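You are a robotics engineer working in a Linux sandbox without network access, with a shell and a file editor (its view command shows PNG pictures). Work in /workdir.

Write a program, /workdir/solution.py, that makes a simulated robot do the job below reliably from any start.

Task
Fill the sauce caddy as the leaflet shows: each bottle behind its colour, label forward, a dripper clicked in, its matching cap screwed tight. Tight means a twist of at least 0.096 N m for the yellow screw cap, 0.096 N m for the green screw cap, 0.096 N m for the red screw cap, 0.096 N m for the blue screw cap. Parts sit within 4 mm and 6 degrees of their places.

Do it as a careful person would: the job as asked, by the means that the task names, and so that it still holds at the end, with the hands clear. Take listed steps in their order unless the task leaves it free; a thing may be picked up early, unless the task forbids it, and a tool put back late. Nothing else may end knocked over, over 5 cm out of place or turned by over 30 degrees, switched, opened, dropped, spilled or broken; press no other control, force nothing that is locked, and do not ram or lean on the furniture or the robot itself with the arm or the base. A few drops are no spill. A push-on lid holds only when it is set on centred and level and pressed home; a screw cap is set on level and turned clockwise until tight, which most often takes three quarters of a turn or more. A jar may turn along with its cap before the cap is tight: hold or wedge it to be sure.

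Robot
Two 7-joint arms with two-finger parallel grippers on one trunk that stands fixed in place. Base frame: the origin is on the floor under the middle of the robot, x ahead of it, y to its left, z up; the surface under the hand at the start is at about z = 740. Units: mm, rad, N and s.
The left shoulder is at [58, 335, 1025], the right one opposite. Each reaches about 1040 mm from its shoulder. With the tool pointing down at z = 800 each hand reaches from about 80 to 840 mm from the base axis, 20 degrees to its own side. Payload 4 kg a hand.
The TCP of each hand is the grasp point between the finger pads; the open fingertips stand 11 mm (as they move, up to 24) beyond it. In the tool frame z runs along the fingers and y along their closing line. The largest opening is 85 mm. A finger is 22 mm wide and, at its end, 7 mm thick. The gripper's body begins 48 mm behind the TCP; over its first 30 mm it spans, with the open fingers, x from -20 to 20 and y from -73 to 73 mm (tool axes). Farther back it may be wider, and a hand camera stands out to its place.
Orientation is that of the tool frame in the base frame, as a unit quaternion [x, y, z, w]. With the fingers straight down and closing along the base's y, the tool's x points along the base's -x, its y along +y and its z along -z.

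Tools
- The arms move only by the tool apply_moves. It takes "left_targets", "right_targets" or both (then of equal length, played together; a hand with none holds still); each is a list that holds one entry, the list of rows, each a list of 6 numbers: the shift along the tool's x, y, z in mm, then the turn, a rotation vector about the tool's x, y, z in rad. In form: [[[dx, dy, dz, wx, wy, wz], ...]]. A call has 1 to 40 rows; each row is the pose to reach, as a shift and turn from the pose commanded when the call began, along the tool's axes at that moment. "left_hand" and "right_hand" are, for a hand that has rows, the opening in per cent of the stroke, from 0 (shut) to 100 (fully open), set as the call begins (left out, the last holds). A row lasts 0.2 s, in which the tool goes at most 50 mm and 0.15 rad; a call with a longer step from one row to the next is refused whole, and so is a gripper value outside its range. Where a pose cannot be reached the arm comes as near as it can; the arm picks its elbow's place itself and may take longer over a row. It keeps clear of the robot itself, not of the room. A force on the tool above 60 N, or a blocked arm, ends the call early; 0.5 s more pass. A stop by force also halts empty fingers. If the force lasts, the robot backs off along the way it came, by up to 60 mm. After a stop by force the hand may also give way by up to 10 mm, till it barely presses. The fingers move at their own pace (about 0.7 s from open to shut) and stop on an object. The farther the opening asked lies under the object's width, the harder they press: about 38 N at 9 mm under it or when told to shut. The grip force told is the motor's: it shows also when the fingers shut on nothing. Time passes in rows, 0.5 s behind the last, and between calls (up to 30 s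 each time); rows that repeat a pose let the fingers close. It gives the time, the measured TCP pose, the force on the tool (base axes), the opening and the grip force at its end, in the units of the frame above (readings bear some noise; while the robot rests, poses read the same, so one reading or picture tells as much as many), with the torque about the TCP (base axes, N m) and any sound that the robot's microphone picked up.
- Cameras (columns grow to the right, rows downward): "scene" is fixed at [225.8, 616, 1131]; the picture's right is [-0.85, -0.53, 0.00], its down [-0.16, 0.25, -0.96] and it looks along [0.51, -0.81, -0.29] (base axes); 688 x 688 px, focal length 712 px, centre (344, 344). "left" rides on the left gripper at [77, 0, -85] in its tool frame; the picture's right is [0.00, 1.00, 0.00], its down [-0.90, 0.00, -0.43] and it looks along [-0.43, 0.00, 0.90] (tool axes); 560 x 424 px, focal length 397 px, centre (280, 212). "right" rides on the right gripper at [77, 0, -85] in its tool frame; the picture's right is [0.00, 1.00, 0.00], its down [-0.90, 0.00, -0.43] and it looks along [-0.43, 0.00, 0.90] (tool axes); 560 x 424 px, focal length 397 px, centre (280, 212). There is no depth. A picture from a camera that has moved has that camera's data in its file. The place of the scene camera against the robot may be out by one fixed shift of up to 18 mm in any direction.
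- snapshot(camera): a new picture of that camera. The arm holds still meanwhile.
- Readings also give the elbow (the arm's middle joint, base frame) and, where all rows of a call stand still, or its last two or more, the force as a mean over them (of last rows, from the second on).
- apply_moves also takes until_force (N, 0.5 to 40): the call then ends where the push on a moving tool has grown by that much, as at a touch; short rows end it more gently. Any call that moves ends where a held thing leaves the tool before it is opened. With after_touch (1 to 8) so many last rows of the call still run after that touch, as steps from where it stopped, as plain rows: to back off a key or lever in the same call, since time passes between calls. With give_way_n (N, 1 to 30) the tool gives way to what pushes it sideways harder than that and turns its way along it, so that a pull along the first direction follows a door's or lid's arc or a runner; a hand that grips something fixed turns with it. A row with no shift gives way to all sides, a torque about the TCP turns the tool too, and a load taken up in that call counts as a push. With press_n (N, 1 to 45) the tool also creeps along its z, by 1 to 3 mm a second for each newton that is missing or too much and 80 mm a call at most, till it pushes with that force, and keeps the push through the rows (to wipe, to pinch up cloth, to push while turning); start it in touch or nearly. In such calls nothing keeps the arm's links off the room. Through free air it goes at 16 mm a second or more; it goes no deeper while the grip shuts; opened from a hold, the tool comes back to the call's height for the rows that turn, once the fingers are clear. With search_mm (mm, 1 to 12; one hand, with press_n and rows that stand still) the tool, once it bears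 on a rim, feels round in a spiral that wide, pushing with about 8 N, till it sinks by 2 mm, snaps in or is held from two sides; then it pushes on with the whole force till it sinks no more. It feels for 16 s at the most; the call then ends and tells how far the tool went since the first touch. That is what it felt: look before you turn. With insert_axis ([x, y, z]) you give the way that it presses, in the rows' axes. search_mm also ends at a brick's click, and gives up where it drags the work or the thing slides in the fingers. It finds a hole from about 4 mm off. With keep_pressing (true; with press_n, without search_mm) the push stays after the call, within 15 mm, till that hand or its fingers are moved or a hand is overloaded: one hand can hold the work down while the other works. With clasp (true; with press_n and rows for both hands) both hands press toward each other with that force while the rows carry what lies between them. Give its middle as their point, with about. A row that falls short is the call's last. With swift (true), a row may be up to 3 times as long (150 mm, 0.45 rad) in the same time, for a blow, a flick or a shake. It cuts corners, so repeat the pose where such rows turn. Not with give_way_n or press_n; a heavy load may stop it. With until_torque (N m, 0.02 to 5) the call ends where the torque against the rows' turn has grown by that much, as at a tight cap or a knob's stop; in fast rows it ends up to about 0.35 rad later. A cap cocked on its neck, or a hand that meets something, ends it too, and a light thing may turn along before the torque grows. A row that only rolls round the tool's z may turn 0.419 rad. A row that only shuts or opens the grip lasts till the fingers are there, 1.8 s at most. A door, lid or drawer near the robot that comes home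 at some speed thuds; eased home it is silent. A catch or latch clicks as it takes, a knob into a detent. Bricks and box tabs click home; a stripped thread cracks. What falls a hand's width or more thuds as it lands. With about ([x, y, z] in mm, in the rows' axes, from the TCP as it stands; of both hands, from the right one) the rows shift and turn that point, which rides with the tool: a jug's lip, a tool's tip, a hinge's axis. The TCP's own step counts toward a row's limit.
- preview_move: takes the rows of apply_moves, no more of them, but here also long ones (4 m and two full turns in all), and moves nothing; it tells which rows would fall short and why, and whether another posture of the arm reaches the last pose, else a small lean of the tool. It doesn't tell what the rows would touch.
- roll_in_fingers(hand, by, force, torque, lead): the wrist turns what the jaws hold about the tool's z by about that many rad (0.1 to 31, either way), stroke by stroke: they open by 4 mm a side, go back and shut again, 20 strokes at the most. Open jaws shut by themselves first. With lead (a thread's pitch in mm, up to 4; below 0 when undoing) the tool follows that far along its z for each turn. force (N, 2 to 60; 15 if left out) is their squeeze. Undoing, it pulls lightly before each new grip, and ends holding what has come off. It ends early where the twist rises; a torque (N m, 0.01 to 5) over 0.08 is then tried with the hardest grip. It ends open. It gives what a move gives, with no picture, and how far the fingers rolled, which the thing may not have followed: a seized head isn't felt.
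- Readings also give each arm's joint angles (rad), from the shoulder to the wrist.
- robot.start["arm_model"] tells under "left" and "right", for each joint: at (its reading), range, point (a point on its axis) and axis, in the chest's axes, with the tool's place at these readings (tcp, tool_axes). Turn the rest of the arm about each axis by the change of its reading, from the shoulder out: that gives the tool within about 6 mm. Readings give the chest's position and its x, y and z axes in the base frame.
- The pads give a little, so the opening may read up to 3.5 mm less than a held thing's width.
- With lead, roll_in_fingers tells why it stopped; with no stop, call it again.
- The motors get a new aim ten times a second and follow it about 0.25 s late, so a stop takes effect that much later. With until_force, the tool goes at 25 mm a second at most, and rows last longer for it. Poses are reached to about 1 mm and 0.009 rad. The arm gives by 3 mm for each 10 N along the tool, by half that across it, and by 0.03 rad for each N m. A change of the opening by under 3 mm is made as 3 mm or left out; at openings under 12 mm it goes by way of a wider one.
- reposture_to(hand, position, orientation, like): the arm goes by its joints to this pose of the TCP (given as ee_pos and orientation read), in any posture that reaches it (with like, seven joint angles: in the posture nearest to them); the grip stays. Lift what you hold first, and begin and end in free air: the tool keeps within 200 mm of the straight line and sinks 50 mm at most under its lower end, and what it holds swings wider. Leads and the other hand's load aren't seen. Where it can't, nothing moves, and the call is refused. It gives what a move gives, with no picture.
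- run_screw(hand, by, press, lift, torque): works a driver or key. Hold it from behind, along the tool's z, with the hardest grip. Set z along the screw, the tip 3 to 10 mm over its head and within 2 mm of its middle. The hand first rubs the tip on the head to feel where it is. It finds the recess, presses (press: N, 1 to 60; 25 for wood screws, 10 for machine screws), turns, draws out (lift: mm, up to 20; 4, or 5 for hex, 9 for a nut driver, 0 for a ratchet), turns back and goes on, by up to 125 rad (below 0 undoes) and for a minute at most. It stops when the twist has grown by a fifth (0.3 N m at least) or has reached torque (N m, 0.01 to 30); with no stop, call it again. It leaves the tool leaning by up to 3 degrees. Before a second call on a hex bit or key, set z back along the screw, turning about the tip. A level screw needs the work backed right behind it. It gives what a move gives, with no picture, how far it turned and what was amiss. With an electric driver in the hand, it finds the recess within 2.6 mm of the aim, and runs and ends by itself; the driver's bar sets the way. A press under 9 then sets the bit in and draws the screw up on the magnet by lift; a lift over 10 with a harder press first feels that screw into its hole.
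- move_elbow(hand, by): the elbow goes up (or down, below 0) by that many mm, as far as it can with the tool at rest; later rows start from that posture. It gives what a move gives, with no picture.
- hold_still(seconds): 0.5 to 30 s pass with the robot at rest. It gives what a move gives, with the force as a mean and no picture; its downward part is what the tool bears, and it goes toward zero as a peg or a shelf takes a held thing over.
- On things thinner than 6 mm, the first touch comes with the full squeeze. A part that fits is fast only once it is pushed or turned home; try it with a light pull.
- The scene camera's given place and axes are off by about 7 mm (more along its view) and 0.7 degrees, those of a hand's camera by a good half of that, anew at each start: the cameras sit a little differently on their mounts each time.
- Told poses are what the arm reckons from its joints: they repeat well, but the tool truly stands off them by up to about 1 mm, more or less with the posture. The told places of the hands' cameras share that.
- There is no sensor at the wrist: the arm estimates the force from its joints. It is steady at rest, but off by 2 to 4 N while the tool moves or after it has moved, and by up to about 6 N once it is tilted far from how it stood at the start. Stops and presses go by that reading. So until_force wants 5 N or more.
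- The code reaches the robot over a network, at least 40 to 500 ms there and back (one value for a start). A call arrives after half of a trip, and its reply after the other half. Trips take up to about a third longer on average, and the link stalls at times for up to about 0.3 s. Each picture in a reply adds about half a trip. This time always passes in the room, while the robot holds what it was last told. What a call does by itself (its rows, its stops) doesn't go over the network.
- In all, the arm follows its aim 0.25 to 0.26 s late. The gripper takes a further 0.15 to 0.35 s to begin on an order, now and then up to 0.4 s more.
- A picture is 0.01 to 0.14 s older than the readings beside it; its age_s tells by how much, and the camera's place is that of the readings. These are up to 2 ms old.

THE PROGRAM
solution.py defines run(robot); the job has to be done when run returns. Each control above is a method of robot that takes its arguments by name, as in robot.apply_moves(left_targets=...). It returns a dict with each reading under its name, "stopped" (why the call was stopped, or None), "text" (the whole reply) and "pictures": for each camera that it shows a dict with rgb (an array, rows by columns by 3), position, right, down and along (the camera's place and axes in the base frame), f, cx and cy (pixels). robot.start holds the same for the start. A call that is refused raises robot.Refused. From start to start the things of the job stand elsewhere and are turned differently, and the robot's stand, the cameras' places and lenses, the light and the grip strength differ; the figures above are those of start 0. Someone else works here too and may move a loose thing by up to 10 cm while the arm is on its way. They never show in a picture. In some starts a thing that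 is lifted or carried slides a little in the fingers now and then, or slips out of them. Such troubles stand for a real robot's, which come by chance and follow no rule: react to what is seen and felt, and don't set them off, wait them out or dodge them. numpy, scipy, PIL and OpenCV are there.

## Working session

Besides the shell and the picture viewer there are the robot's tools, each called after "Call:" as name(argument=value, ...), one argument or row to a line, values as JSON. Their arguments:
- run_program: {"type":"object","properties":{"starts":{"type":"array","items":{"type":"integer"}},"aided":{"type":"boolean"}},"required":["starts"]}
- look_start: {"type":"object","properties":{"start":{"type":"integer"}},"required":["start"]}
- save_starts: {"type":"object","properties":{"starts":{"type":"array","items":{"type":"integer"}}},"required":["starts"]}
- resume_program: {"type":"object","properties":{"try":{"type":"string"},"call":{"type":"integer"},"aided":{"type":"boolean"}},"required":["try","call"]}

Start 0 reads:
clock: 0.0
left_ee_pos: [493.1, 229.3, 1019.4]
left_orientation: [0.0, 1.0, 0.0, 0.001]
left_ft_force: [0.0, 0.0, 0.0]
left_ft_torque: [0.0, 0.0, 0.0]
left_gripper_width: 85.1
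left_finger_force: 0.1
left_joint angles: [-0.483, 0.649, -1.257, 1.492, 0.62, 1.447, 2.353]
left_elbow: [275.8, 455.1, 1363.9]
right_ee_pos: [515.3, -171.9, 1002.9]
right_orientation: [0.001, 1.0, 0.0, 0.0]
right_ft_force: [0.0, 0.0, 0.0]
right_ft_torque: [0.0, 0.0, 0.0]
right_gripper_width: 85.1
right_finger_force: 0.1
right_joint angles: [-0.129, 0.564, -0.778, 1.401, 0.396, 1.337, 2.475]
right_elbow: [278.0, -365.0, 1383.1]
chest position: [-0.1, -0.1, 1024.8]
chest axes: [[1.0, 0.0, 0.0], [0.0, 1.0, 0.0], [0.0, 0.0, 1.0]]
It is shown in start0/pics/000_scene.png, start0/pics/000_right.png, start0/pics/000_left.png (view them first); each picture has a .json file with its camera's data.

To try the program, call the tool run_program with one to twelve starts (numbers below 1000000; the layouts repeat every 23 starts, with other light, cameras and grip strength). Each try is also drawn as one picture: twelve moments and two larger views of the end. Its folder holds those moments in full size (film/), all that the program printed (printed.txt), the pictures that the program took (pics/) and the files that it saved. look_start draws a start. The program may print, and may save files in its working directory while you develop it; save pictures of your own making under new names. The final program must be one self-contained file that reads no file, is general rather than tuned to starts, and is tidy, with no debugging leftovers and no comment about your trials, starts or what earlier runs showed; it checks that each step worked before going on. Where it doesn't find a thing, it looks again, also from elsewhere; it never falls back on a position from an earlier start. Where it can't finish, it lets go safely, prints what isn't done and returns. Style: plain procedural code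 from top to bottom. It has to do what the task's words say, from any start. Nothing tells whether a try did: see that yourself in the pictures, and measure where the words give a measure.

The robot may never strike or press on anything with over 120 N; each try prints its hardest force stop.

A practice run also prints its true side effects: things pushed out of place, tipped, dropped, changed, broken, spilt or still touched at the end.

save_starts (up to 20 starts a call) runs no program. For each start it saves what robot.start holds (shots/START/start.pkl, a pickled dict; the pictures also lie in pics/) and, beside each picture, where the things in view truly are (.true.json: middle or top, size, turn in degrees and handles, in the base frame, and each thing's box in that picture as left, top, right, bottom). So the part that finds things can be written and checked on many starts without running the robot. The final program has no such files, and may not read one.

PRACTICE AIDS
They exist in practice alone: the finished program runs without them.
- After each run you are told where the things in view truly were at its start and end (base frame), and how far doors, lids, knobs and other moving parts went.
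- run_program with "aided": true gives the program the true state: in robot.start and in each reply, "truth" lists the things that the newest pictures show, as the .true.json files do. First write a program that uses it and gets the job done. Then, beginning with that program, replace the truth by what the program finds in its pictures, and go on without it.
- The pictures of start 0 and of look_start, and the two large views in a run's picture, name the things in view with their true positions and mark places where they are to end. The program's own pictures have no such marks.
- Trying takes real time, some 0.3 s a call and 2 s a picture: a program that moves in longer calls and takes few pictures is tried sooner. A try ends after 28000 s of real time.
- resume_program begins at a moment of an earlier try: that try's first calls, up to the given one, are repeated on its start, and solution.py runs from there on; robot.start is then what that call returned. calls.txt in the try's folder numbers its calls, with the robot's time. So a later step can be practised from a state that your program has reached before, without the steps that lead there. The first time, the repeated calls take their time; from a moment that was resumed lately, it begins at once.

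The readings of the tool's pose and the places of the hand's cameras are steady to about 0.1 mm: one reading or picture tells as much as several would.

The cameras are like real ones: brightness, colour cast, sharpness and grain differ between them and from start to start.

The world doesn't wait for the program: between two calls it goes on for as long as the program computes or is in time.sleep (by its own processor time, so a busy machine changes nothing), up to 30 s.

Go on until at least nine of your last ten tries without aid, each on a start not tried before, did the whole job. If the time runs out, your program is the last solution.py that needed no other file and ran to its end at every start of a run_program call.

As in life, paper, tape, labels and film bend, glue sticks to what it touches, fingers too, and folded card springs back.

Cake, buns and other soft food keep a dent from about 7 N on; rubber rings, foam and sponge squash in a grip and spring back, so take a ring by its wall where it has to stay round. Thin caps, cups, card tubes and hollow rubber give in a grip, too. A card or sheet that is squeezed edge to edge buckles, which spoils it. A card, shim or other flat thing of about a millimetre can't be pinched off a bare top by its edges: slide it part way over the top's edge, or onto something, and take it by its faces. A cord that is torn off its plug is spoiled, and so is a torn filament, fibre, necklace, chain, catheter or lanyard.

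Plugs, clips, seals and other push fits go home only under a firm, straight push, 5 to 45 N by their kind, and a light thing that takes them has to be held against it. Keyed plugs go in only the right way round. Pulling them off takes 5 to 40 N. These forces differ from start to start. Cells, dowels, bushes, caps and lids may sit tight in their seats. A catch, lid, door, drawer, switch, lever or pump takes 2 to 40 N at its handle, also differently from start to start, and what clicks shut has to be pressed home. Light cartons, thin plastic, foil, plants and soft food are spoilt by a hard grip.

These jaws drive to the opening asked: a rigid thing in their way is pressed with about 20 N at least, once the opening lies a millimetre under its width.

```bash
cd /workdir; ls -laR . | head -50; cat start0/pics/*.json; nproc; free -g; python3 -V
```

```text
.:
total 16
drwxr-xr-x  4 agent agent 4096 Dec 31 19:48 .
drwxr-xr-x 22 root  root  4096 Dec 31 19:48 ..
drwxr-xr-x  2 agent agent 4096 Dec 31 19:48 pics
drwxr-xr-x  3 agent agent 4096 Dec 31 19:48 start0

./pics:
total 8
drwxr-xr-x 2 agent agent 4096 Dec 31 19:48 .
drwxr-xr-x 4 agent agent 4096 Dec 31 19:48 ..

./start0:
total 12
drwxr-xr-x 3 agent agent 4096 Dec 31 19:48 .
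drwxr-xr-x 4 agent agent 4096 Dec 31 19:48 ..
drwxr-xr-x 2 agent agent 4096 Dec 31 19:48 pics

./start0/pics:
total 1288
drwxr-xr-x 2 agent agent   4096 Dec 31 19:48 .
drwxr-xr-x 3 agent agent   4096 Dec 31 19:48 ..
-rw-r--r-- 1 agent agent    193 Jan  1  1970 000_left.json
-rw-r--r-- 1 agent agent 255895 Jan  1  1970 000_left.png
-rw-r--r-- 1 agent agent    195 Jan  1  1970 000_right.json
-rw-r--r-- 1 agent agent 355490 Jan  1  1970 000_right.png
-rw-r--r-- 1 agent agent    197 Jan  1  1970 000_scene.json
-rw-r--r-- 1 agent agent 683799 Jan  1  1970 000_scene.png
{"position": [416.8, 228.5, 1103.6], "right": [-0.0012, 1.0, 0.0019], "down": [0.9021, 0.0003, 0.4316], "along": [0.4316, 0.0022, -0.9021], "f": 396.7, "cx": 280.0, "cy": 212.0, "age_s": 0.036}{"position": [439.1, -171.3, 1088.8], "right": [0.0014, 1.0, 0.0003], "down": [0.9031, -0.0013, 0.4295], "along": [0.4296, -0.0004, -0.9031], "f": 396.7, "cx": 280.0, "cy": 212.0, "age_s": 0.038}{"position": [225.8, 616.0, 1131.0], "right": [-0.8468, -0.5318, 0.0], "down": [-0.1559, 0.2482, -0.9561], "along": [0.5085, -0.8096, -0.2931], "f": 712.4, "cx": 344.0, "cy": 344.0, "age_s": 0.097}2
               total        used        free      shared  buff/cache   available
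Mem:               3           0           3           0           0           3
Swap:              0           0           0
Python 3.13.15
```

View /workdir/start0/pics/000_scene.png

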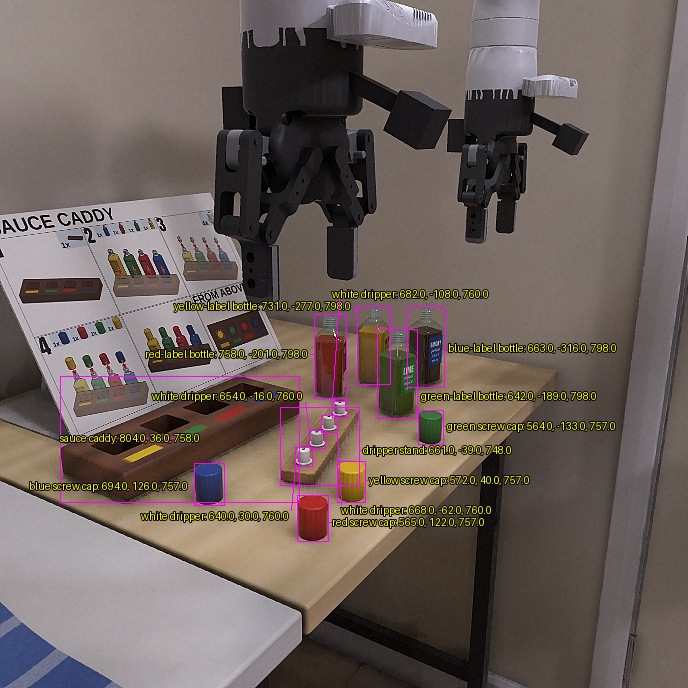

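View /workdir/start0/pics/000_right.png

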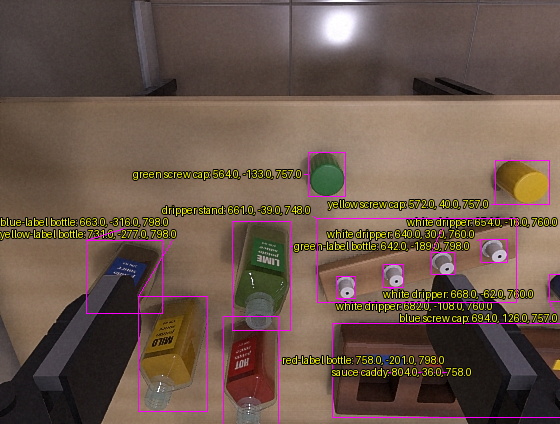

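View /workdir/start0/pics/000_left.png

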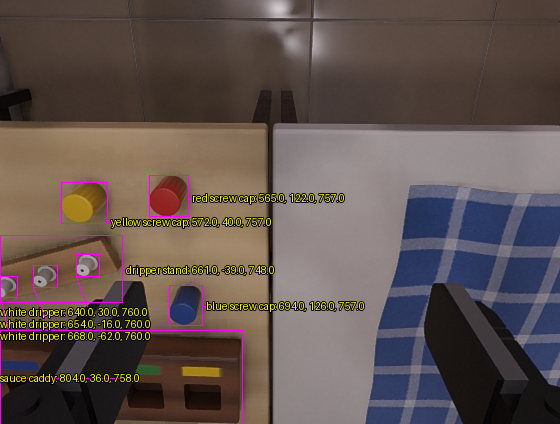

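Call:
save_starts(
  starts=[0,1,2,3,4,5,6,7,8,9,10,11],
)

```text
shots/0: start.pkl, pics/000_scene.true.json, pics/000_right.true.json, pics/000_left.true.json
shots/1: start.pkl, pics/000_scene.true.json, pics/000_right.true.json, pics/000_left.true.json
shots/2: start.pkl, pics/000_scene.true.json, pics/000_right.true.json, pics/000_left.true.json
shots/3: start.pkl, pics/000_scene.true.json, pics/000_right.true.json, pics/000_left.true.json
shots/4: start.pkl, pics/000_scene.true.json, pics/000_right.true.json, pics/000_left.true.json
shots/5: start.pkl, pics/000_scene.true.json, pics/000_right.true.json, pics/000_left.true.json
shots/6: start.pkl, pics/000_scene.true.json, pics/000_right.true.json, pics/000_left.true.json
shots/7: start.pkl, pics/000_scene.true.json, pics/000_right.true.json, pics/000_left.true.json
shots/8: start.pkl, pics/000_scene.true.json, pics/000_right.true.json, pics/000_left.true.json
shots/9: start.pkl, pics/000_scene.true.json, pics/000_right.true.json, pics/000_left.true.json
shots/10: start.pkl, pics/000_scene.true.json, pics/000_right.true.json, pics/000_left.true.json
shots/11: start.pkl, pics/000_scene.true.json, pics/000_right.true.json, pics/000_left.true.json
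```

Call:
look_start(
  start=1,
)

```text
clock: 0.0
left_ee_pos: [442.8, 122.7, 1045.6]
left_orientation: [0.004, 1.0, 0.0, 0.002]
left_ft_force: [0.0, 0.0, 0.0]
left_ft_torque: [0.0, 0.0, 0.0]
left_gripper_width: 85.3
left_finger_force: 0.1
left_joint angles: [0.059, 0.377, -0.634, 1.471, 0.225, 1.363, 2.443]
left_elbow: [211.1, 328.0, 1417.0]
right_ee_pos: [504.2, -203.3, 1018.0]
right_orientation: [0.0, 1.0, 0.0, 0.001]
right_ft_force: [0.0, 0.0, 0.0]
right_ft_torque: [0.0, 0.0, 0.0]
right_gripper_width: 85.3
right_finger_force: 0.0
right_joint angles: [-0.293, 0.555, -0.949, 1.44, 0.452, 1.375, 2.47]
right_elbow: [265.9, -400.0, 1385.0]
chest position: [0.1, 0.1, 1024.8]
chest axes: [[1.0, 0.0, 0.0], [0.0, 1.0, 0.0], [0.0, 0.0, 1.0]]
pictures: runs/002_start1/pics/000_scene.png, runs/002_start1/pics/000_right.png, runs/002_start1/pics/000_left.png
```

```bash
cd /workdir; ls shots/0 shots/0/pics; cat shots/0/pics/000_scene.true.json; echo; python3 -c "
import pickle
s=pickle.load(open('shots/0/start.pkl','rb'))
for k,v in s.items():
    if k!='pictures': print(k,':',v)
for k,v in s['pictures'].items(): print(k,{a:(b if a!='rgb' else b.shape) for a,b in v.items()})
"; pip list 2>/dev/null
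```

```text
shots/0:
pics
start.pkl

shots/0/pics:
000_left.json
000_left.png
000_left.true.json
000_right.json
000_right.png
000_right.true.json
000_scene.json
000_scene.png
000_scene.true.json
{"time_s": 0.0, "things": [{"name": "sauce caddy", "centre": [804.0, 36.0, 758.0], "size": [290.0, 110.0, 36.0], "yaw": -92.0, "tilt": 0, "foot_top_z": [740.0, 776.0], "box": [60, 376, 299, 502]}, {"name": "yellow-label bottle", "centre": [731.0, -277.0, 798.0], "size": [42.0, 42.0, 116.0], "yaw": -76.0, "tilt": 0, "foot_top_z": [740.0, 856.0], "box": [357, 306, 390, 384]}, {"name": "green-label bottle", "centre": [642.0, -189.0, 798.0], "size": [42.0, 42.0, 116.0], "yaw": -106.0, "tilt": 0, "foot_top_z": [740.0, 856.0], "box": [377, 329, 417, 418]}, {"name": "red-label bottle", "centre": [758.0, -201.0, 798.0], "size": [42.0, 42.0, 116.0], "yaw": -66.0, "tilt": 0, "foot_top_z": [740.0, 856.0], "box": [314, 314, 346, 398]}, {"name": "blue-label bottle", "centre": [663.0, -316.0, 798.0], "size": [42.0, 42.0, 116.0], "yaw": -108.0, "tilt": 0, "foot_top_z": [740.0, 856.0], "box": [407, 307, 444, 387]}, {"name": "white dripper", "centre": [640.0, 30.0, 760.0], "size": [19.0, 19.0, 24.0], "yaw": 17.0, "tilt": 0, "foot_top_z": [748.0, 772.0], "box": [295, 447, 312, 466]}, {"name": "yellow screw cap", "centre": [572.0, 40.0, 757.0], "size": [29.0, 29.0, 34.0], "yaw": 6.0, "tilt": 0, "foot_top_z": [740.0, 774.0], "box": [337, 461, 365, 502]}, {"name": "white dripper", "centre": [654.0, -16.0, 760.0], "size": [19.0, 19.0, 24.0], "yaw": 17.0, "tilt": 0, "foot_top_z": [748.0, 772.0], "box": [309, 430, 325, 448]}, {"name": "green screw cap", "centre": [564.0, -133.0, 757.0], "size": [29.0, 29.0, 34.0], "yaw": 11.0, "tilt": 0, "foot_top_z": [740.0, 774.0], "box": [418, 410, 443, 444]}, {"name":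 "white dripper", "centre": [668.0, -62.0, 760.0], "size": [19.0, 19.0, 24.0], "yaw": 17.0, "tilt": 0, "foot_top_z": [748.0, 772.0], "box": [321, 415, 337, 432]}, {"name": "red screw cap", "centre": [565.0, 122.0, 757.0], "size": [29.0, 29.0, 34.0], "yaw": 18.0, "tilt": 0, "foot_top_z": [740.0, 774.0], "box": [297, 495, 328, 541]}, {"name": "white dripper", "centre": [682.0, -108.0, 760.0], "size": [19.0, 19.0, 24.0], "yaw": 17.0, "tilt": 0, "foot_top_z": [748.0, 772.0], "box": [332, 401, 347, 417]}, {"name": "blue screw cap", "centre": [694.0, 126.0, 757.0], "size": [29.0, 29.0, 34.0], "yaw": -4.0, "tilt": 0, "foot_top_z": [740.0, 774.0], "box": [194, 463, 224, 505]}, {"name": "dripper stand", "centre": [661.0, -39.0, 748.0], "size": [190.0, 40.0, 16.0], "yaw": -73.0, "tilt": 0, "foot_top_z": [740.0, 756.0], "box": [280, 407, 359, 485]}]}
stopped : None
text : clock: 0.0
left_ee_pos: [493.1, 229.3, 1019.4]
left_orientation: [0.0, 1.0, 0.0, 0.001]
left_ft_force: [0.0, 0.0, 0.0]
left_ft_torque: [0.0, 0.0, 0.0]
left_gripper_width: 85.1
left_finger_force: 0.1
left_joint angles: [-0.483, 0.649, -1.257, 1.492, 0.62, 1.447, 2.353]
left_elbow: [275.8, 455.1, 1363.9]
right_ee_pos: [515.3, -171.9, 1002.9]
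right_orientation: [0.001, 1.0, 0.0, 0.0]
right_ft_force: [0.0, 0.0, 0.0]
right_ft_torque: [0.0, 0.0, 0.0]
right_gripper_width: 85.1
right_finger_force: 0.1
right_joint angles: [-0.129, 0.564, -0.778, 1.401, 0.396, 1.337, 2.475]
right_elbow: [278.0, -365.0, 1383.1]
chest position: [-0.1, -0.1, 1024.8]
chest axes: [[1.0, 0.0, 0.0], [0.0, 1.0, 0.0], [0.0, 0.0, 1.0]]
clock : 0.0
left_ee_pos : [493.1, 229.3, 1019.4]
left_orientation : [0.0, 1.0, 0.0, 0.001]
left_ft_force : [0.0, 0.0, 0.0]
left_ft_torque : [0.0, 0.0, 0.0]
left_gripper_width : 85.1
left_finger_force : 0.1
left_joint angles : [-0.483, 0.649, -1.257, 1.492, 0.62, 1.447, 2.353]
left_elbow : [275.8, 455.1, 1363.9]
right_ee_pos : [515.3, -171.9, 1002.9]
right_orientation : [0.001, 1.0, 0.0, 0.0]
right_ft_force : [0.0, 0.0, 0.0]
right_ft_torque : [0.0, 0.0, 0.0]
right_gripper_width : 85.1
right_finger_force : 0.1
right_joint angles : [-0.129, 0.564, -0.778, 1.401, 0.396, 1.337, 2.475]
right_elbow : [278.0, -365.0, 1383.1]
chest position : [-0.1, -0.1, 1024.8]
chest axes : [[1.0, 0.0, 0.0], [0.0, 1.0, 0.0], [0.0, 0.0, 1.0]]
arm_model : {'left': {'at': [-0.48381, 0.64874, -1.25751, 1.49156, 0.61942, 1.4474, 2.35305], 'range': [[-3.05433, 3.05433], [-2.19911, 2.19911], [-3.05433, 3.05433], [0.03491, 2.53073], [-3.05433, 3.05433], [-2.04204, 2.04204], [-3.05433, 3.05433]], 'point': [[60.0, 330.0, -128.4], [57.5, 334.8, 0.0], [167.1, 399.5, 167.6], [276.2, 454.6, 339.0], [418.8, 304.0, 317.1], [492.8, 229.4, 304.1], [493.0, 229.4, 136.6]], 'axis': [[0.0, 0.0, -1.0], [-0.4651, 0.8853, 0.0], [0.5348, 0.281, 0.7969], [0.5278, 0.6254, -0.5747], [0.7001, -0.7034, -0.1225], [0.7089, 0.7053, 0.0018], [0.0017, 0.0008, -1.0]], 'slides': [False, False, False, False, False, False, False], 'tcp': [493.2, 229.5, -5.4], 'tool_axes': [[-1.0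, -0.0006, -0.0017], [-0.0006, 1.0, 0.0008], [0.0017, 0.0008, -1.0]]}, 'right': {'at': [-0.12846, 0.56339, -0.77929, 1.40132, 0.39619, 1.33745, 2.4754], 'range': [[-3.05433, 3.05433], [-2.19911, 2.19911], [-3.05433, 3.05433], [0.03491, 2.53073], [-3.05433, 3.05433], [-2.04204, 2.04204], [-3.05433, 3.05433]], 'point': [[60.0, -330.0, -128.4], [59.3, -335.3, 0.0], [169.9, -356.0, 177.9], [278.2, -365.4, 358.1], [434.6, -235.5, 312.2], [515.7, -171.9, 287.6], [515.5, -171.8, 120.2]], 'axis': [[0.0, 0.0, 1.0], [0.128, 0.9918, 0.0], [-0.5296, 0.0684, -0.8455], [-0.4982, 0.7817, 0.3753], [-0.766, -0.5995, 0.2319], [-0.6164, 0.7875, -0.0002], [0.0004, 0.0006, 1.0]], 'slides': [False, False, False, False, False, False, False], 'tcp': [515.4, -171.9, -21.9], 'tool_axes': [[-1.0, 0.0022, 0.0004], [0.0022, 1.0, -0.0006], [-0.0004, -0.0006, -1.0]]}}
scene {'position': array([ 225.8,  616. , 1131. ]), 'right': array([-0.8468, -0.5318,  0.    ]), 'down': array([-0.1559,  0.2482, -0.9561]), 'along': array([ 0.5085, -0.8096, -0.2931]), 'f': 712.4, 'cx': 344.0, 'cy': 344.0, 'age_s': 0.097, 'rgb': (688, 688, 3)}
right {'position': array([ 439.1, -171.3, 1088.8]), 'right': array([1.4e-03, 1.0e+00, 3.0e-04]), 'down': array([ 0.9031, -0.0013,  0.4295]), 'along': array([ 4.296e-01, -4.000e-04, -9.031e-01]), 'f': 396.7, 'cx': 280.0, 'cy': 212.0, 'age_s': 0.038, 'rgb': (424, 560, 3)}
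left {'position': array([ 416.8,  228.5, 1103.6]), 'right': array([-0.0012,  1.    ,  0.0019]), 'down': array([9.021e-01, 3.000e-04, 4.316e-01]), 'along': array([ 0.4316,  0.0022, -0.9021]), 'f': 396.7, 'cx': 280.0, 'cy': 212.0, 'age_s': 0.036, 'rgb': (424, 560, 3)}
```

Call:
save_starts(
  starts=[12,13,14,15,16,17,18,19,20,21,22],
)

```text
shots/12: start.pkl, pics/000_scene.true.json, pics/000_right.true.json, pics/000_left.true.json
shots/13: start.pkl, pics/000_scene.true.json, pics/000_right.true.json, pics/000_left.true.json
shots/14: start.pkl, pics/000_scene.true.json, pics/000_right.true.json, pics/000_left.true.json
shots/15: start.pkl, pics/000_scene.true.json, pics/000_right.true.json, pics/000_left.true.json
shots/16: start.pkl, pics/000_scene.true.json, pics/000_right.true.json, pics/000_left.true.json
shots/17: start.pkl, pics/000_scene.true.json, pics/000_right.true.json, pics/000_left.true.json
shots/18: start.pkl, pics/000_scene.true.json, pics/000_right.true.json, pics/000_left.true.json
shots/19: start.pkl, pics/000_scene.true.json, pics/000_right.true.json, pics/000_left.true.json
shots/20: start.pkl, pics/000_scene.true.json, pics/000_right.true.json, pics/000_left.true.json
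shots/21: start.pkl, pics/000_scene.true.json, pics/000_right.true.json, pics/000_left.true.json
shots/22: start.pkl, pics/000_scene.true.json, pics/000_right.true.json, pics/000_left.true.json
```

View /workdir/runs/002_start1/pics/000_scene.png

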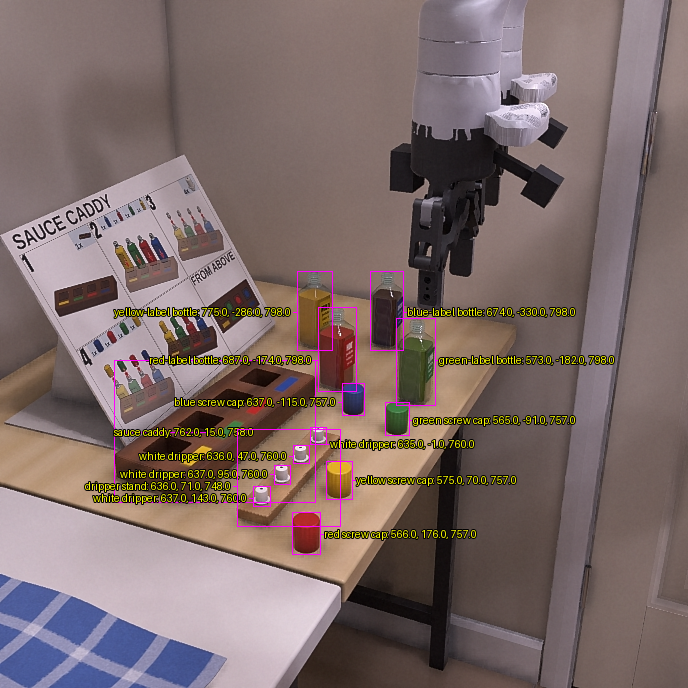

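```bash
cd /workdir; mkdir -p dev tmp; cat > dev/layouts.py <<'E'
import json,pickle,numpy as np,cv2
tiles=[]
for s in range(23):
    T={}
    th=[]
    for c in('scene','right','left'):
        for t in json.load(open(f'shots/{s}/pics/000_{c}.true.json'))['things']:
            k=(t['name'],tuple(t['centre']))
            if k not in T: T[k]=t
    st=pickle.load(open(f'shots/{s}/start.pkl','rb'))
    print(s,st['left_ee_pos'],st['right_ee_pos'],st['pictures']['scene']['position'],st['pictures']['scene']['f'],st['pictures']['left']['f'],len(T))
    im=np.full((400,640,3),255,np.uint8)
    def P(x,y): return (int(320-y*0.75),int(400-(x-450)*0.75))
    for t in T.values():
        n=t['name'];c=t['centre']
        if 'dripper'!=n[-7:]:print('    ',n,c,t['size'],t['yaw'])
        col=(0,0,0)
        for k,v in dict(yellow=(0,200,230),green=(0,160,0),red=(0,0,255),blue=(255,0,0)).items():
            if k in n: col=v
        a=np.radians(t['yaw']);R=np.array([[np.cos(a),-np.sin(a)],[np.sin(a),np.cos(a)]])
        if 'cap' in n or n.endswith('dripper'):
            cv2.circle(im,P(c[0],c[1]),int(t['size'][0]*.375),col,1)
        else:
            pts=[P(*(np.array(c[:2])+R@(np.array(q)*np.array(t['size'][:2])/2))) for q in[(1,1),(1,-1),(-1,-1),(-1,1)]]
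            cv2.polylines(im,[np.array(pts)],True,col,1)
    cv2.putText(im,str(s),(5,20),0,.7,(0,0,0),2);cv2.rectangle(im,(0,0),(639,399),(128,128,128))
    tiles.append(im)
tiles.append(tiles[0]*0)
for k in range(2):
    cv2.imwrite(f'tmp/lay{k}.png',np.vstack([np.hstack(tiles[12*k+i*3:12*k+i*3+3]) for i in range(4)]))
sc=[cv2.resize(cv2.imread(f'shots/{s}/pics/000_scene.png'),(460,460),interpolation=cv2.INTER_AREA) for s in range(23)];sc.append(sc[0]*0)
for k in range(2):
    cv2.imwrite(f'tmp/sc{k}.png',np.vstack([np.hstack(sc[12*k+i*4:12*k+i*4+4]) for i in range(3)]))
E
python3 dev/layouts.py > tmp/lay.txt; grep -v '^ ' tmp/lay.txt; grep caddy tmp/lay.txt; grep stand tmp/lay.txt; grep bottle tmp/lay.txt | awk '{print $NF}' | sort -n | tr '\n' ' '; python3 -c "import cv2,scipy,numpy;print(cv2.__version__,scipy.__version__,numpy.__version__)"
```

```text
0 [493.1, 229.3, 1019.4] [515.3, -171.9, 1002.9] [ 225.8  616.  1131. ] 712.4 396.7 14
1 [442.8, 122.7, 1045.6] [504.2, -203.3, 1018.0] [ 209.3  913.  1367.9] 945.1 396.7 14
2 [429.8, 163.3, 1053.4] [489.1, -238.1, 1059.2] [ 166.2  565.5 1049.1] 792.3 396.7 14
3 [444.0, 122.6, 1082.6] [491.1, -231.6, 1004.6] [ 247.4  963.7 1124.3] 945.1 396.7 14
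4 [432.1, 156.8, 1067.3] [424.3, -177.8, 1084.4] [  28.8  887.4 1309.3] 945.1 396.7 14
5 [502.2, 205.1, 1052.5] [481.5, -251.2, 994.9] [ 285.9  636.8 1118.2] 672.5 396.7 14
6 [512.1, 181.8, 1048.2] [521.0, -301.0, 992.8] [ 444.1  664.9 1139.8] 657.8 396.7 14
7 [505.4, 200.6, 1019.3] [485.2, -245.2, 1024.0] [  35.   821.1 1236.4] 945.1 396.7 14
8 [487.4, 240.6, 1068.1] [420.8, -185.9, 1093.3] [ 613.9  725.1 1059.6] 706.1 396.7 14
9 [489.2, 236.6, 1052.8] [510.7, -184.7, 1016.0] [  94.7  945.1 1122.8] 945.1 396.7 14
10 [513.0, 178.6, 1021.4] [411.6, -205.2, 1091.0] [  79.4  554.2 1104.7] 795.7 396.7 14
11 [484.3, 246.9, 1011.4] [506.7, -196.7, 1048.0] [  58.9  915.3 1109.5] 945.1 396.7 14
12 [495.7, 223.4, 1024.6] [503.6, -205.4, 1002.6] [ 226.1  660.6 1046.4] 748.4 396.7 14
13 [505.7, 199.3, 1041.2] [491.9, -231.8, 993.3] [ -50.8  859.7 1169.2] 945.1 396.7 14
14 [421.3, 184.1, 1075.9] [482.5, -249.8, 1020.9] [ 269.9  602.5 1161. ] 740.6 396.7 14
15 [422.9, 180.8, 1090.8] [478.6, -258.4, 1055.0] [ 213.4  653.  1063.7] 731.6 396.7 14
16 [421.7, 183.8, 1074.5] [427.7, -169.0, 1074.3] [ 130.7  566.1 1064.5] 787.3 396.7 14
17 [523.5, 145.6, 998.9] [548.1, -304.3, 989.3] [ 283.1  645.5 1144.4] 689.5 396.7 14
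18 [503.6, 204.4, 994.3] [499.1, -215.1, 990.6] [ 246.3  930.6 1236.5] 945.1 396.7 14
19 [518.1, 164.2, 1007.4] [481.2, -253.0, 1050.0] [ 318.3  641.1 1087.7] 701.0 396.7 14
20 [425.0, 175.8, 1094.0] [417.2, -193.4, 1075.2] [ 214.   575.5 1090.1] 759.6 396.7 14
21 [490.5, 233.6, 992.1] [499.4, -214.2, 1006.6] [ 115.7  999.1 1099.5] 945.1 396.7 14
22 [417.9, 191.7, 1097.3] [423.1, -180.1, 1067.5] [ 130.2  586.3 1082.3] 751.6 396.7 14
     sauce caddy [804.0, 36.0, 758.0] [290.0, 110.0, 36.0] -92.0
     sauce caddy [762.0, 15.0, 758.0] [290.0, 110.0, 36.0] -94.0
     sauce caddy [782.0, 1.0, 758.0] [290.0, 110.0, 36.0] -93.0
     sauce caddy [772.0, 29.0, 758.0] [290.0, 110.0, 36.0] -94.0
     sauce caddy [796.0, 31.0, 758.0] [290.0, 110.0, 36.0] -79.0
     sauce caddy [765.0, 10.0, 758.0] [290.0, 110.0, 36.0] -90.0
     sauce caddy [770.0, 6.0, 758.0] [290.0, 110.0, 36.0] -97.0
     sauce caddy [792.0, 12.0, 758.0] [290.0, 110.0, 36.0] -79.0
     sauce caddy [766.0, 32.0, 758.0] [290.0, 110.0, 36.0] -92.0
     sauce caddy [777.0, 16.0, 758.0] [290.0, 110.0, 36.0] -102.0
     sauce caddy [792.0, 35.0, 758.0] [290.0, 110.0, 36.0] -76.0
     sauce caddy [751.0, 51.0, 758.0] [290.0, 110.0, 36.0] -89.0
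     sauce caddy [757.0, 38.0, 758.0] [290.0, 110.0, 36.0] -89.0
     sauce caddy [775.0, 9.0, 758.0] [290.0, 110.0, 36.0] -80.0
     sauce caddy [768.0, 1.0, 758.0] [290.0, 110.0, 36.0] -87.0
     sauce caddy [780.0, 33.0, 758.0] [290.0, 110.0, 36.0] -96.0
     sauce caddy [789.0, 20.0, 758.0] [290.0, 110.0, 36.0] -99.0
     sauce caddy [802.0, 16.0, 758.0] [290.0, 110.0, 36.0] -95.0
     sauce caddy [790.0, 21.0, 758.0] [290.0, 110.0, 36.0] -86.0
     sauce caddy [772.0, 34.0, 758.0] [290.0, 110.0, 36.0] -87.0
     sauce caddy [788.0, 11.0, 758.0] [290.0, 110.0, 36.0] -93.0
     sauce caddy [788.0, 27.0, 758.0] [290.0, 110.0, 36.0] -94.0
     sauce caddy [795.0, 21.0, 758.0] [290.0, 110.0, 36.0] -82.0
     dripper stand [661.0, -39.0, 748.0] [190.0, 40.0, 16.0] -73.0
     dripper stand [636.0, 71.0, 748.0] [190.0, 40.0, 16.0] -91.0
     dripper stand [664.0, 80.0, 748.0] [190.0, 40.0, 16.0] -78.0
     dripper stand [640.0, 91.0, 748.0] [190.0, 40.0, 16.0] -88.0
     dripper stand [660.0, 28.0, 748.0] [190.0, 40.0, 16.0] -94.0
     dripper stand [638.0, 62.0, 748.0] [190.0, 40.0, 16.0] -95.0
     dripper stand [643.0, 23.0, 748.0] [190.0, 40.0, 16.0] -83.0
     dripper stand [658.0, 19.0, 748.0] [190.0, 40.0, 16.0] -81.0
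     dripper stand [641.0, 3.0, 748.0] [190.0, 40.0, 16.0] -89.0
     dripper stand [651.0, 32.0, 748.0] [190.0, 40.0, 16.0] -87.0
     dripper stand [666.0, 1.0, 748.0] [190.0, 40.0, 16.0] -89.0
     dripper stand [632.0, 4.0, 748.0] [190.0, 40.0, 16.0] -92.0
     dripper stand [652.0, 30.0, 748.0] [190.0, 40.0, 16.0] -92.0
     dripper stand [638.0, 56.0, 748.0] [190.0, 40.0, 16.0] -95.0
     dripper stand [661.0, 2.0, 748.0] [190.0, 40.0, 16.0] -91.0
     dripper stand [649.0, 47.0, 748.0] [190.0, 40.0, 16.0] -97.0
     dripper stand [663.0, 69.0, 748.0] [190.0, 40.0, 16.0] -83.0
     dripper stand [685.0, -32.0, 748.0] [190.0, 40.0, 16.0] -95.0
     dripper stand [665.0, -60.0, 748.0] [190.0, 40.0, 16.0] -103.0
     dripper stand [646.0, 53.0, 748.0] [190.0, 40.0, 16.0] -86.0
     dripper stand [670.0, 44.0, 748.0] [190.0, 40.0, 16.0] -98.0
     dripper stand [661.0, 27.0, 748.0] [190.0, 40.0, 16.0] -87.0
     dripper stand [648.0, -12.0, 748.0] [190.0, 40.0, 16.0] -79.0
-132.0 -131.0 -129.0 -128.0 -128.0 -127.0 -120.0 -120.0 -117.0 -117.0 -116.0 -116.0 -115.0 -113.0 -113.0 -112.0 -112.0 -111.0 -110.0 -109.0 -108.0 -106.0 -106.0 -105.0 -105.0 -105.0 -105.0 -104.0 -104.0 -104.0 -103.0 -103.0 -102.0 -101.0 -101.0 -100.0 -100.0 -99.0 -98.0 -98.0 -95.0 -94.0 -94.0 -93.0 -92.0 -92.0 -92.0 -92.0 -91.0 -90.0 -90.0 -89.0 -89.0 -88.0 -88.0 -88.0 -88.0 -87.0 -86.0 -86.0 -85.0 -84.0 -83.0 -82.0 -82.0 -82.0 -81.0 -80.0 -80.0 -78.0 -76.0 -73.0 -71.0 -71.0 -69.0 -69.0 -66.0 -66.0 -66.0 -63.0 -62.0 -61.0 -60.0 -60.0 -59.0 -59.0 -58.0 -55.0 -54.0 -54.0 -54.0 -48.0 4.12.0 1.16.1 2.3.5
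```

View /workdir/tmp/lay0.png

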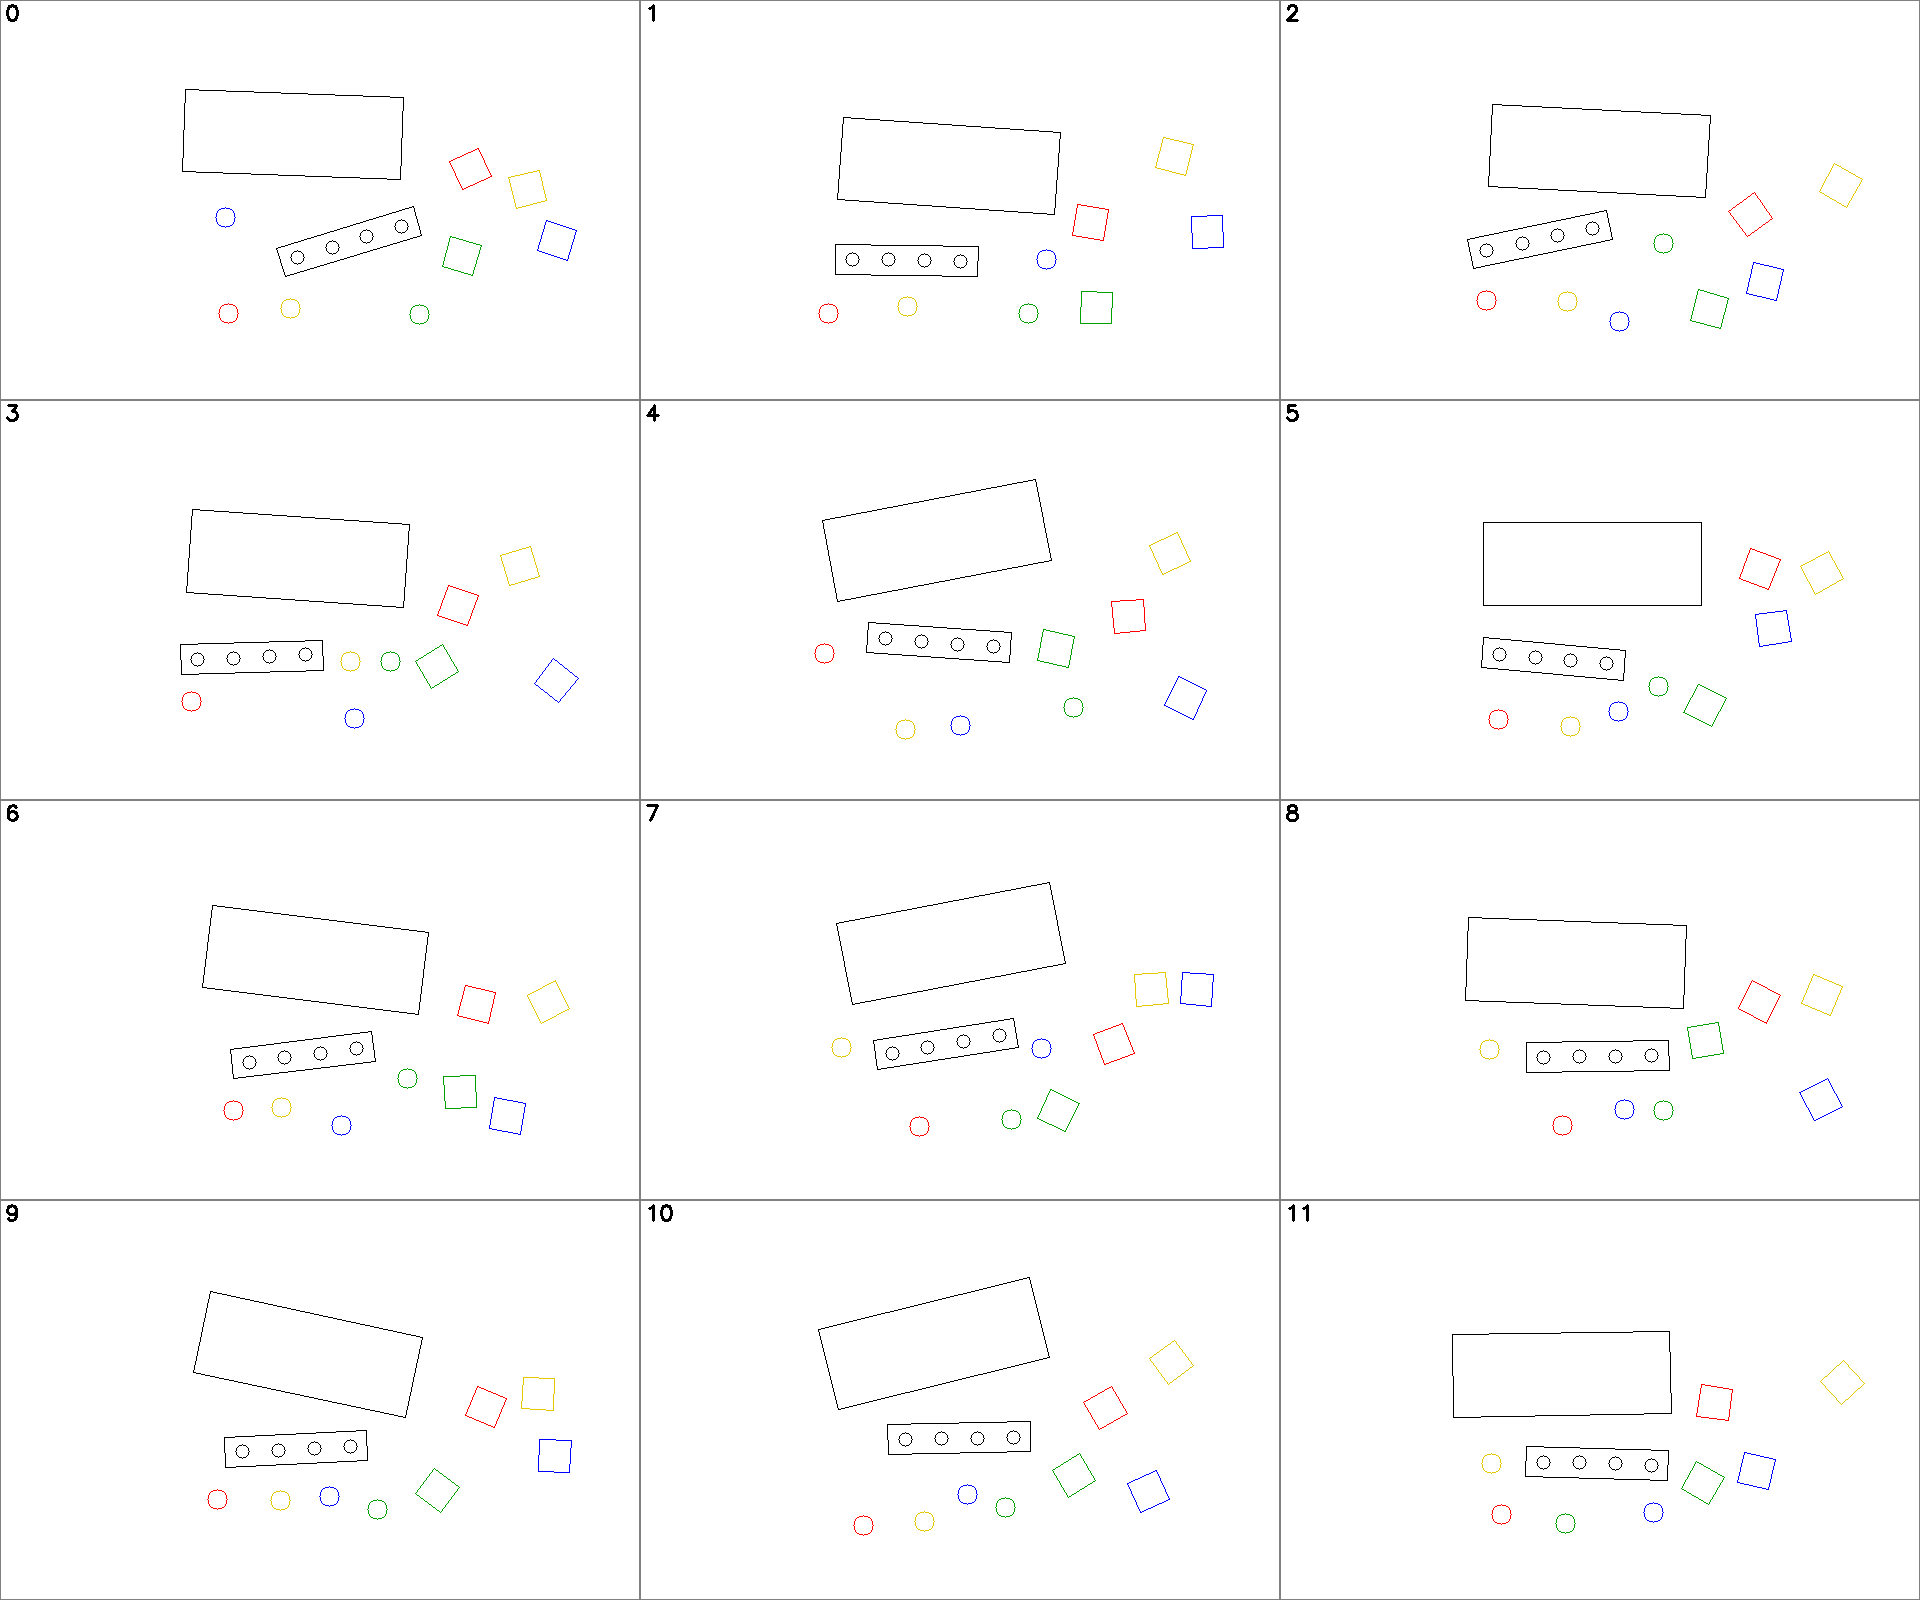

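View /workdir/tmp/sc0.png

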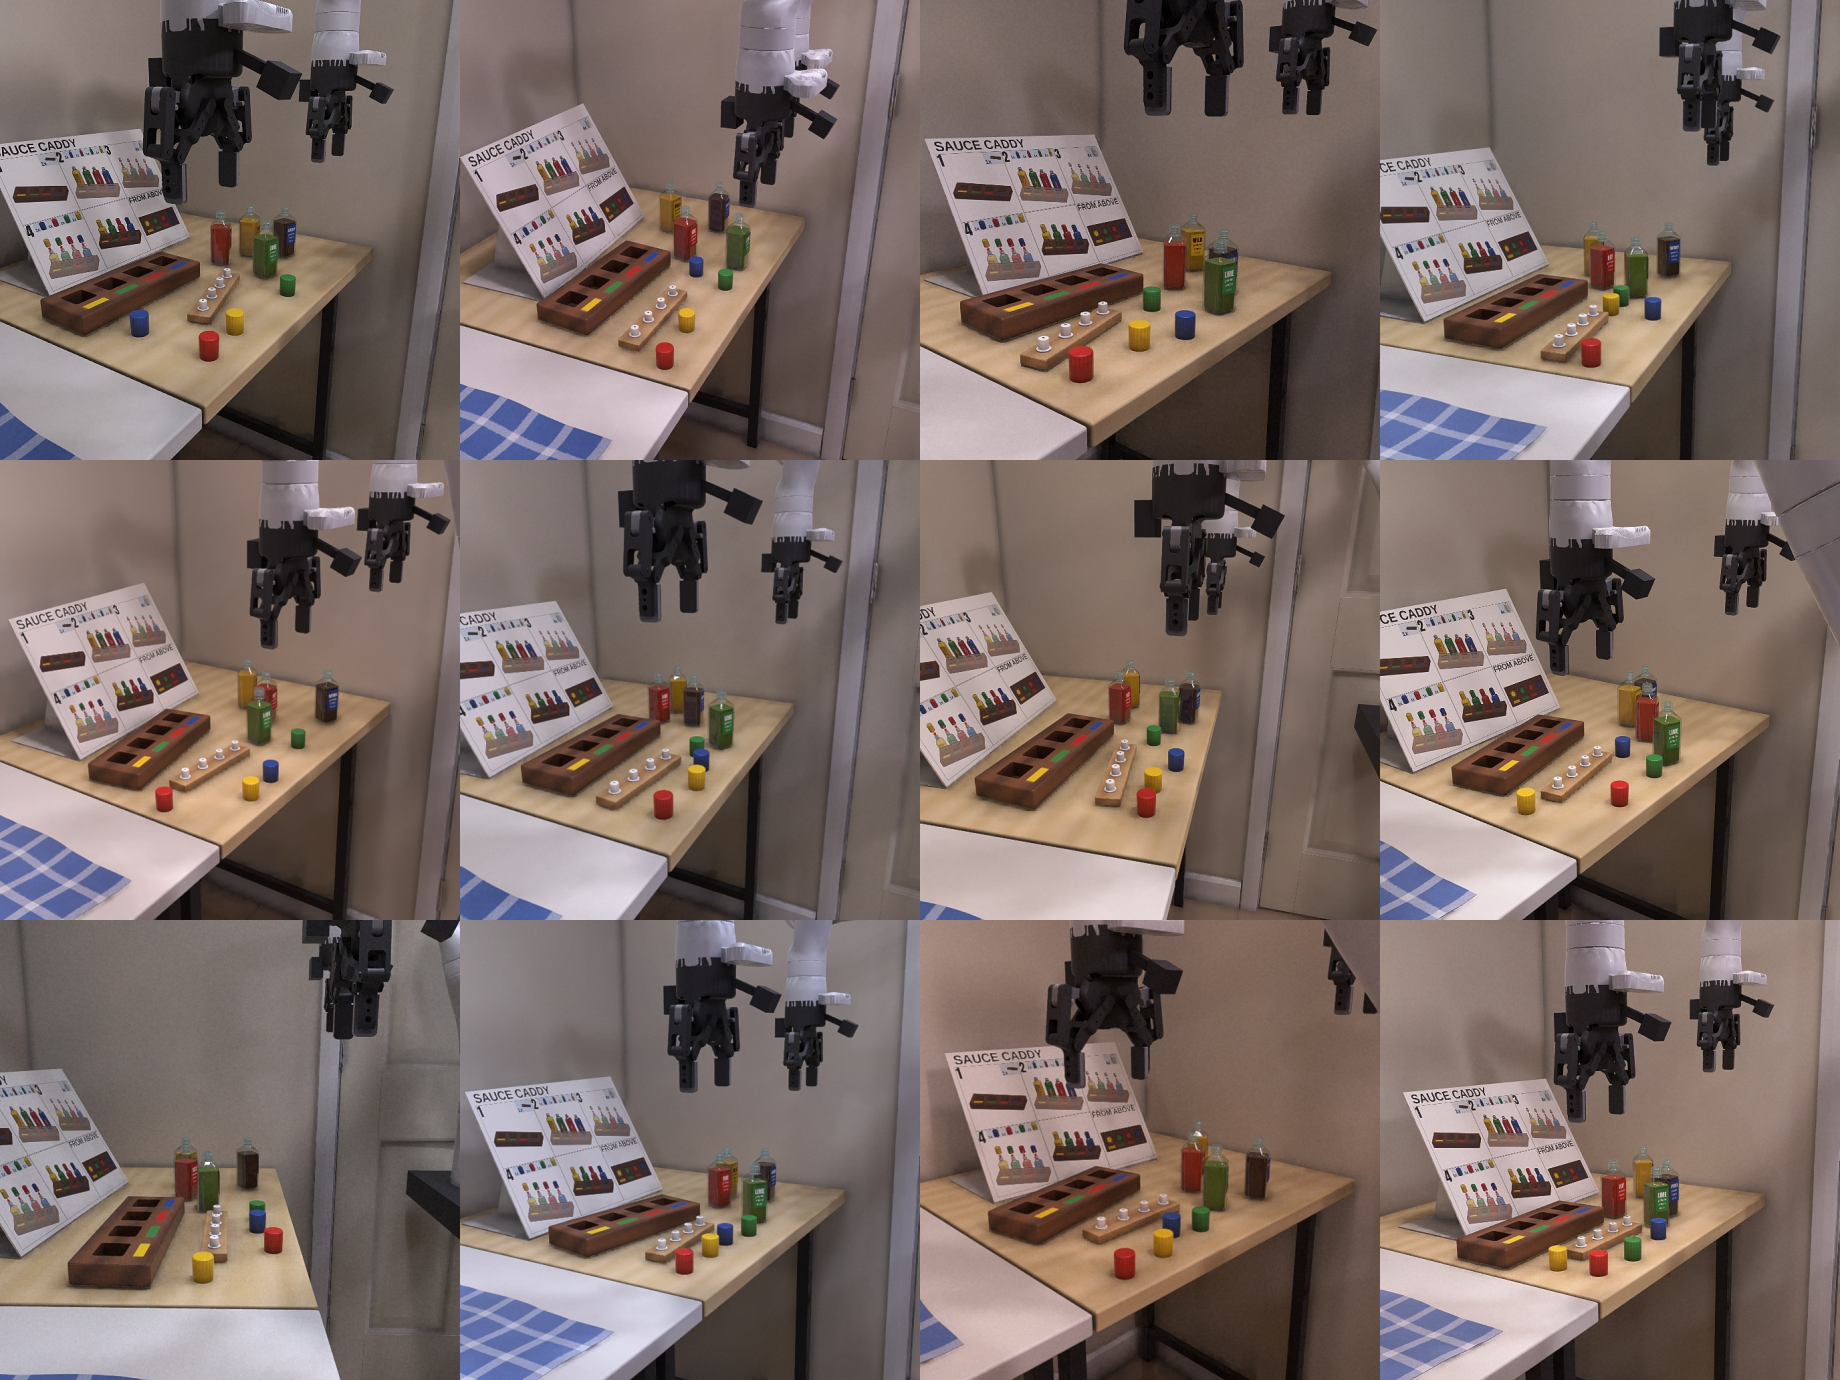

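```bash
cd /workdir; cat > dev/base.py <<'E'
import numpy as np, cv2, pickle, time
from scipy.spatial.transform import Rotation as Rot
DOWN=np.array([[-1.,0,0],[0,1,0],[0,0,-1]])
S={}
def ori(yaw=0,pitch=0):
    return Rot.from_euler('z',yaw,degrees=True).as_matrix()@Rot.from_euler('y',-pitch,degrees=True).as_matrix()@DOWN
def pose(h):
    r=S['r'];return np.array(r[h+'_ee_pos']),Rot.from_quat(r[h+'_orientation']).as_matrix()
def rows_to(h,p,R,step=45,ang=.14,hold=0):
    p0,R0=pose(h)
    d=R0.T@(np.array(p,float)-p0);w=Rot.from_matrix(R0.T@R).as_rotvec()
    n=int(max(1,np.ceil(np.linalg.norm(d)/step),np.ceil(np.linalg.norm(w)/ang)))
    return [list(np.r_[d,w]*min(1,i/n)) for i in range(1,n+1+hold)]
def go(robot,h,p,R,hand=None,step=45,hold=0,**k):
    if hand is not None:k[h+'_hand']=hand
    t=time.time()
    r=robot.apply_moves(**{h+'_targets':[rows_to(h,p,R,step,hold=hold)]},**k);S['r']=r
    print('go',h,np.round(p,1),'->',r[h+'_ee_pos'],r[h+'_orientation'],r['stopped'],r[h+'_ft_force'],r[h+'_gripper_width'],r['clock'],list(r.get('pictures',{})))
    return r
def snap(robot,c,name):
    r=robot.snapshot(camera=c)
    pic=r['pictures'][c]
    pickle.dump({k:v for k,v in r.items()},open(name+'.pkl','wb'))
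    cv2.imwrite(name+'.png',pic['rgb'][...,::-1])
    return pic
def aim(p,R,dist):
    al=R@np.array([-.43,0,.903])
    return np.array(p)-al*dist-R@np.array([77,0,-85])
E
cat dev/base.py > solution.py; cat >> solution.py <<'E'
def run(robot):
    S['r']=robot.start
    T=robot.start['truth'];print(T)
    h='right'
    r=go(robot,h,[600,0,1020],ori(0,0));print(r['text']);print(r.keys())
    snap(robot,h,'a0')
    go(robot,h,[780,20,1000],ori(0,25));snap(robot,h,'a1')
    go(robot,h,[780,20,900],ori(0,0));snap(robot,h,'a2')
    go(robot,h,[654,-16,800],ori(0,0));snap(robot,h,'a3')
    go(robot,h,[654,-16,920],ori(0,0))
    go(robot,h,[642,-189,900],ori(-16,0));snap(robot,h,'a4')
    go(robot,h,[640,-250,980],ori(0,0));snap(robot,h,'a5')
    go(robot,h,[560,-189,900],ori(0,30));snap(robot,h,'a6')
    go(robot,h,[560,-30,880],ori(0,40));
    go(robot,h,[600,-16,820],ori(0,45));snap(robot,h,'a7')
    go(robot,h,[560,-100,980],ori(0,0));
E
```

```text
(no output)
```

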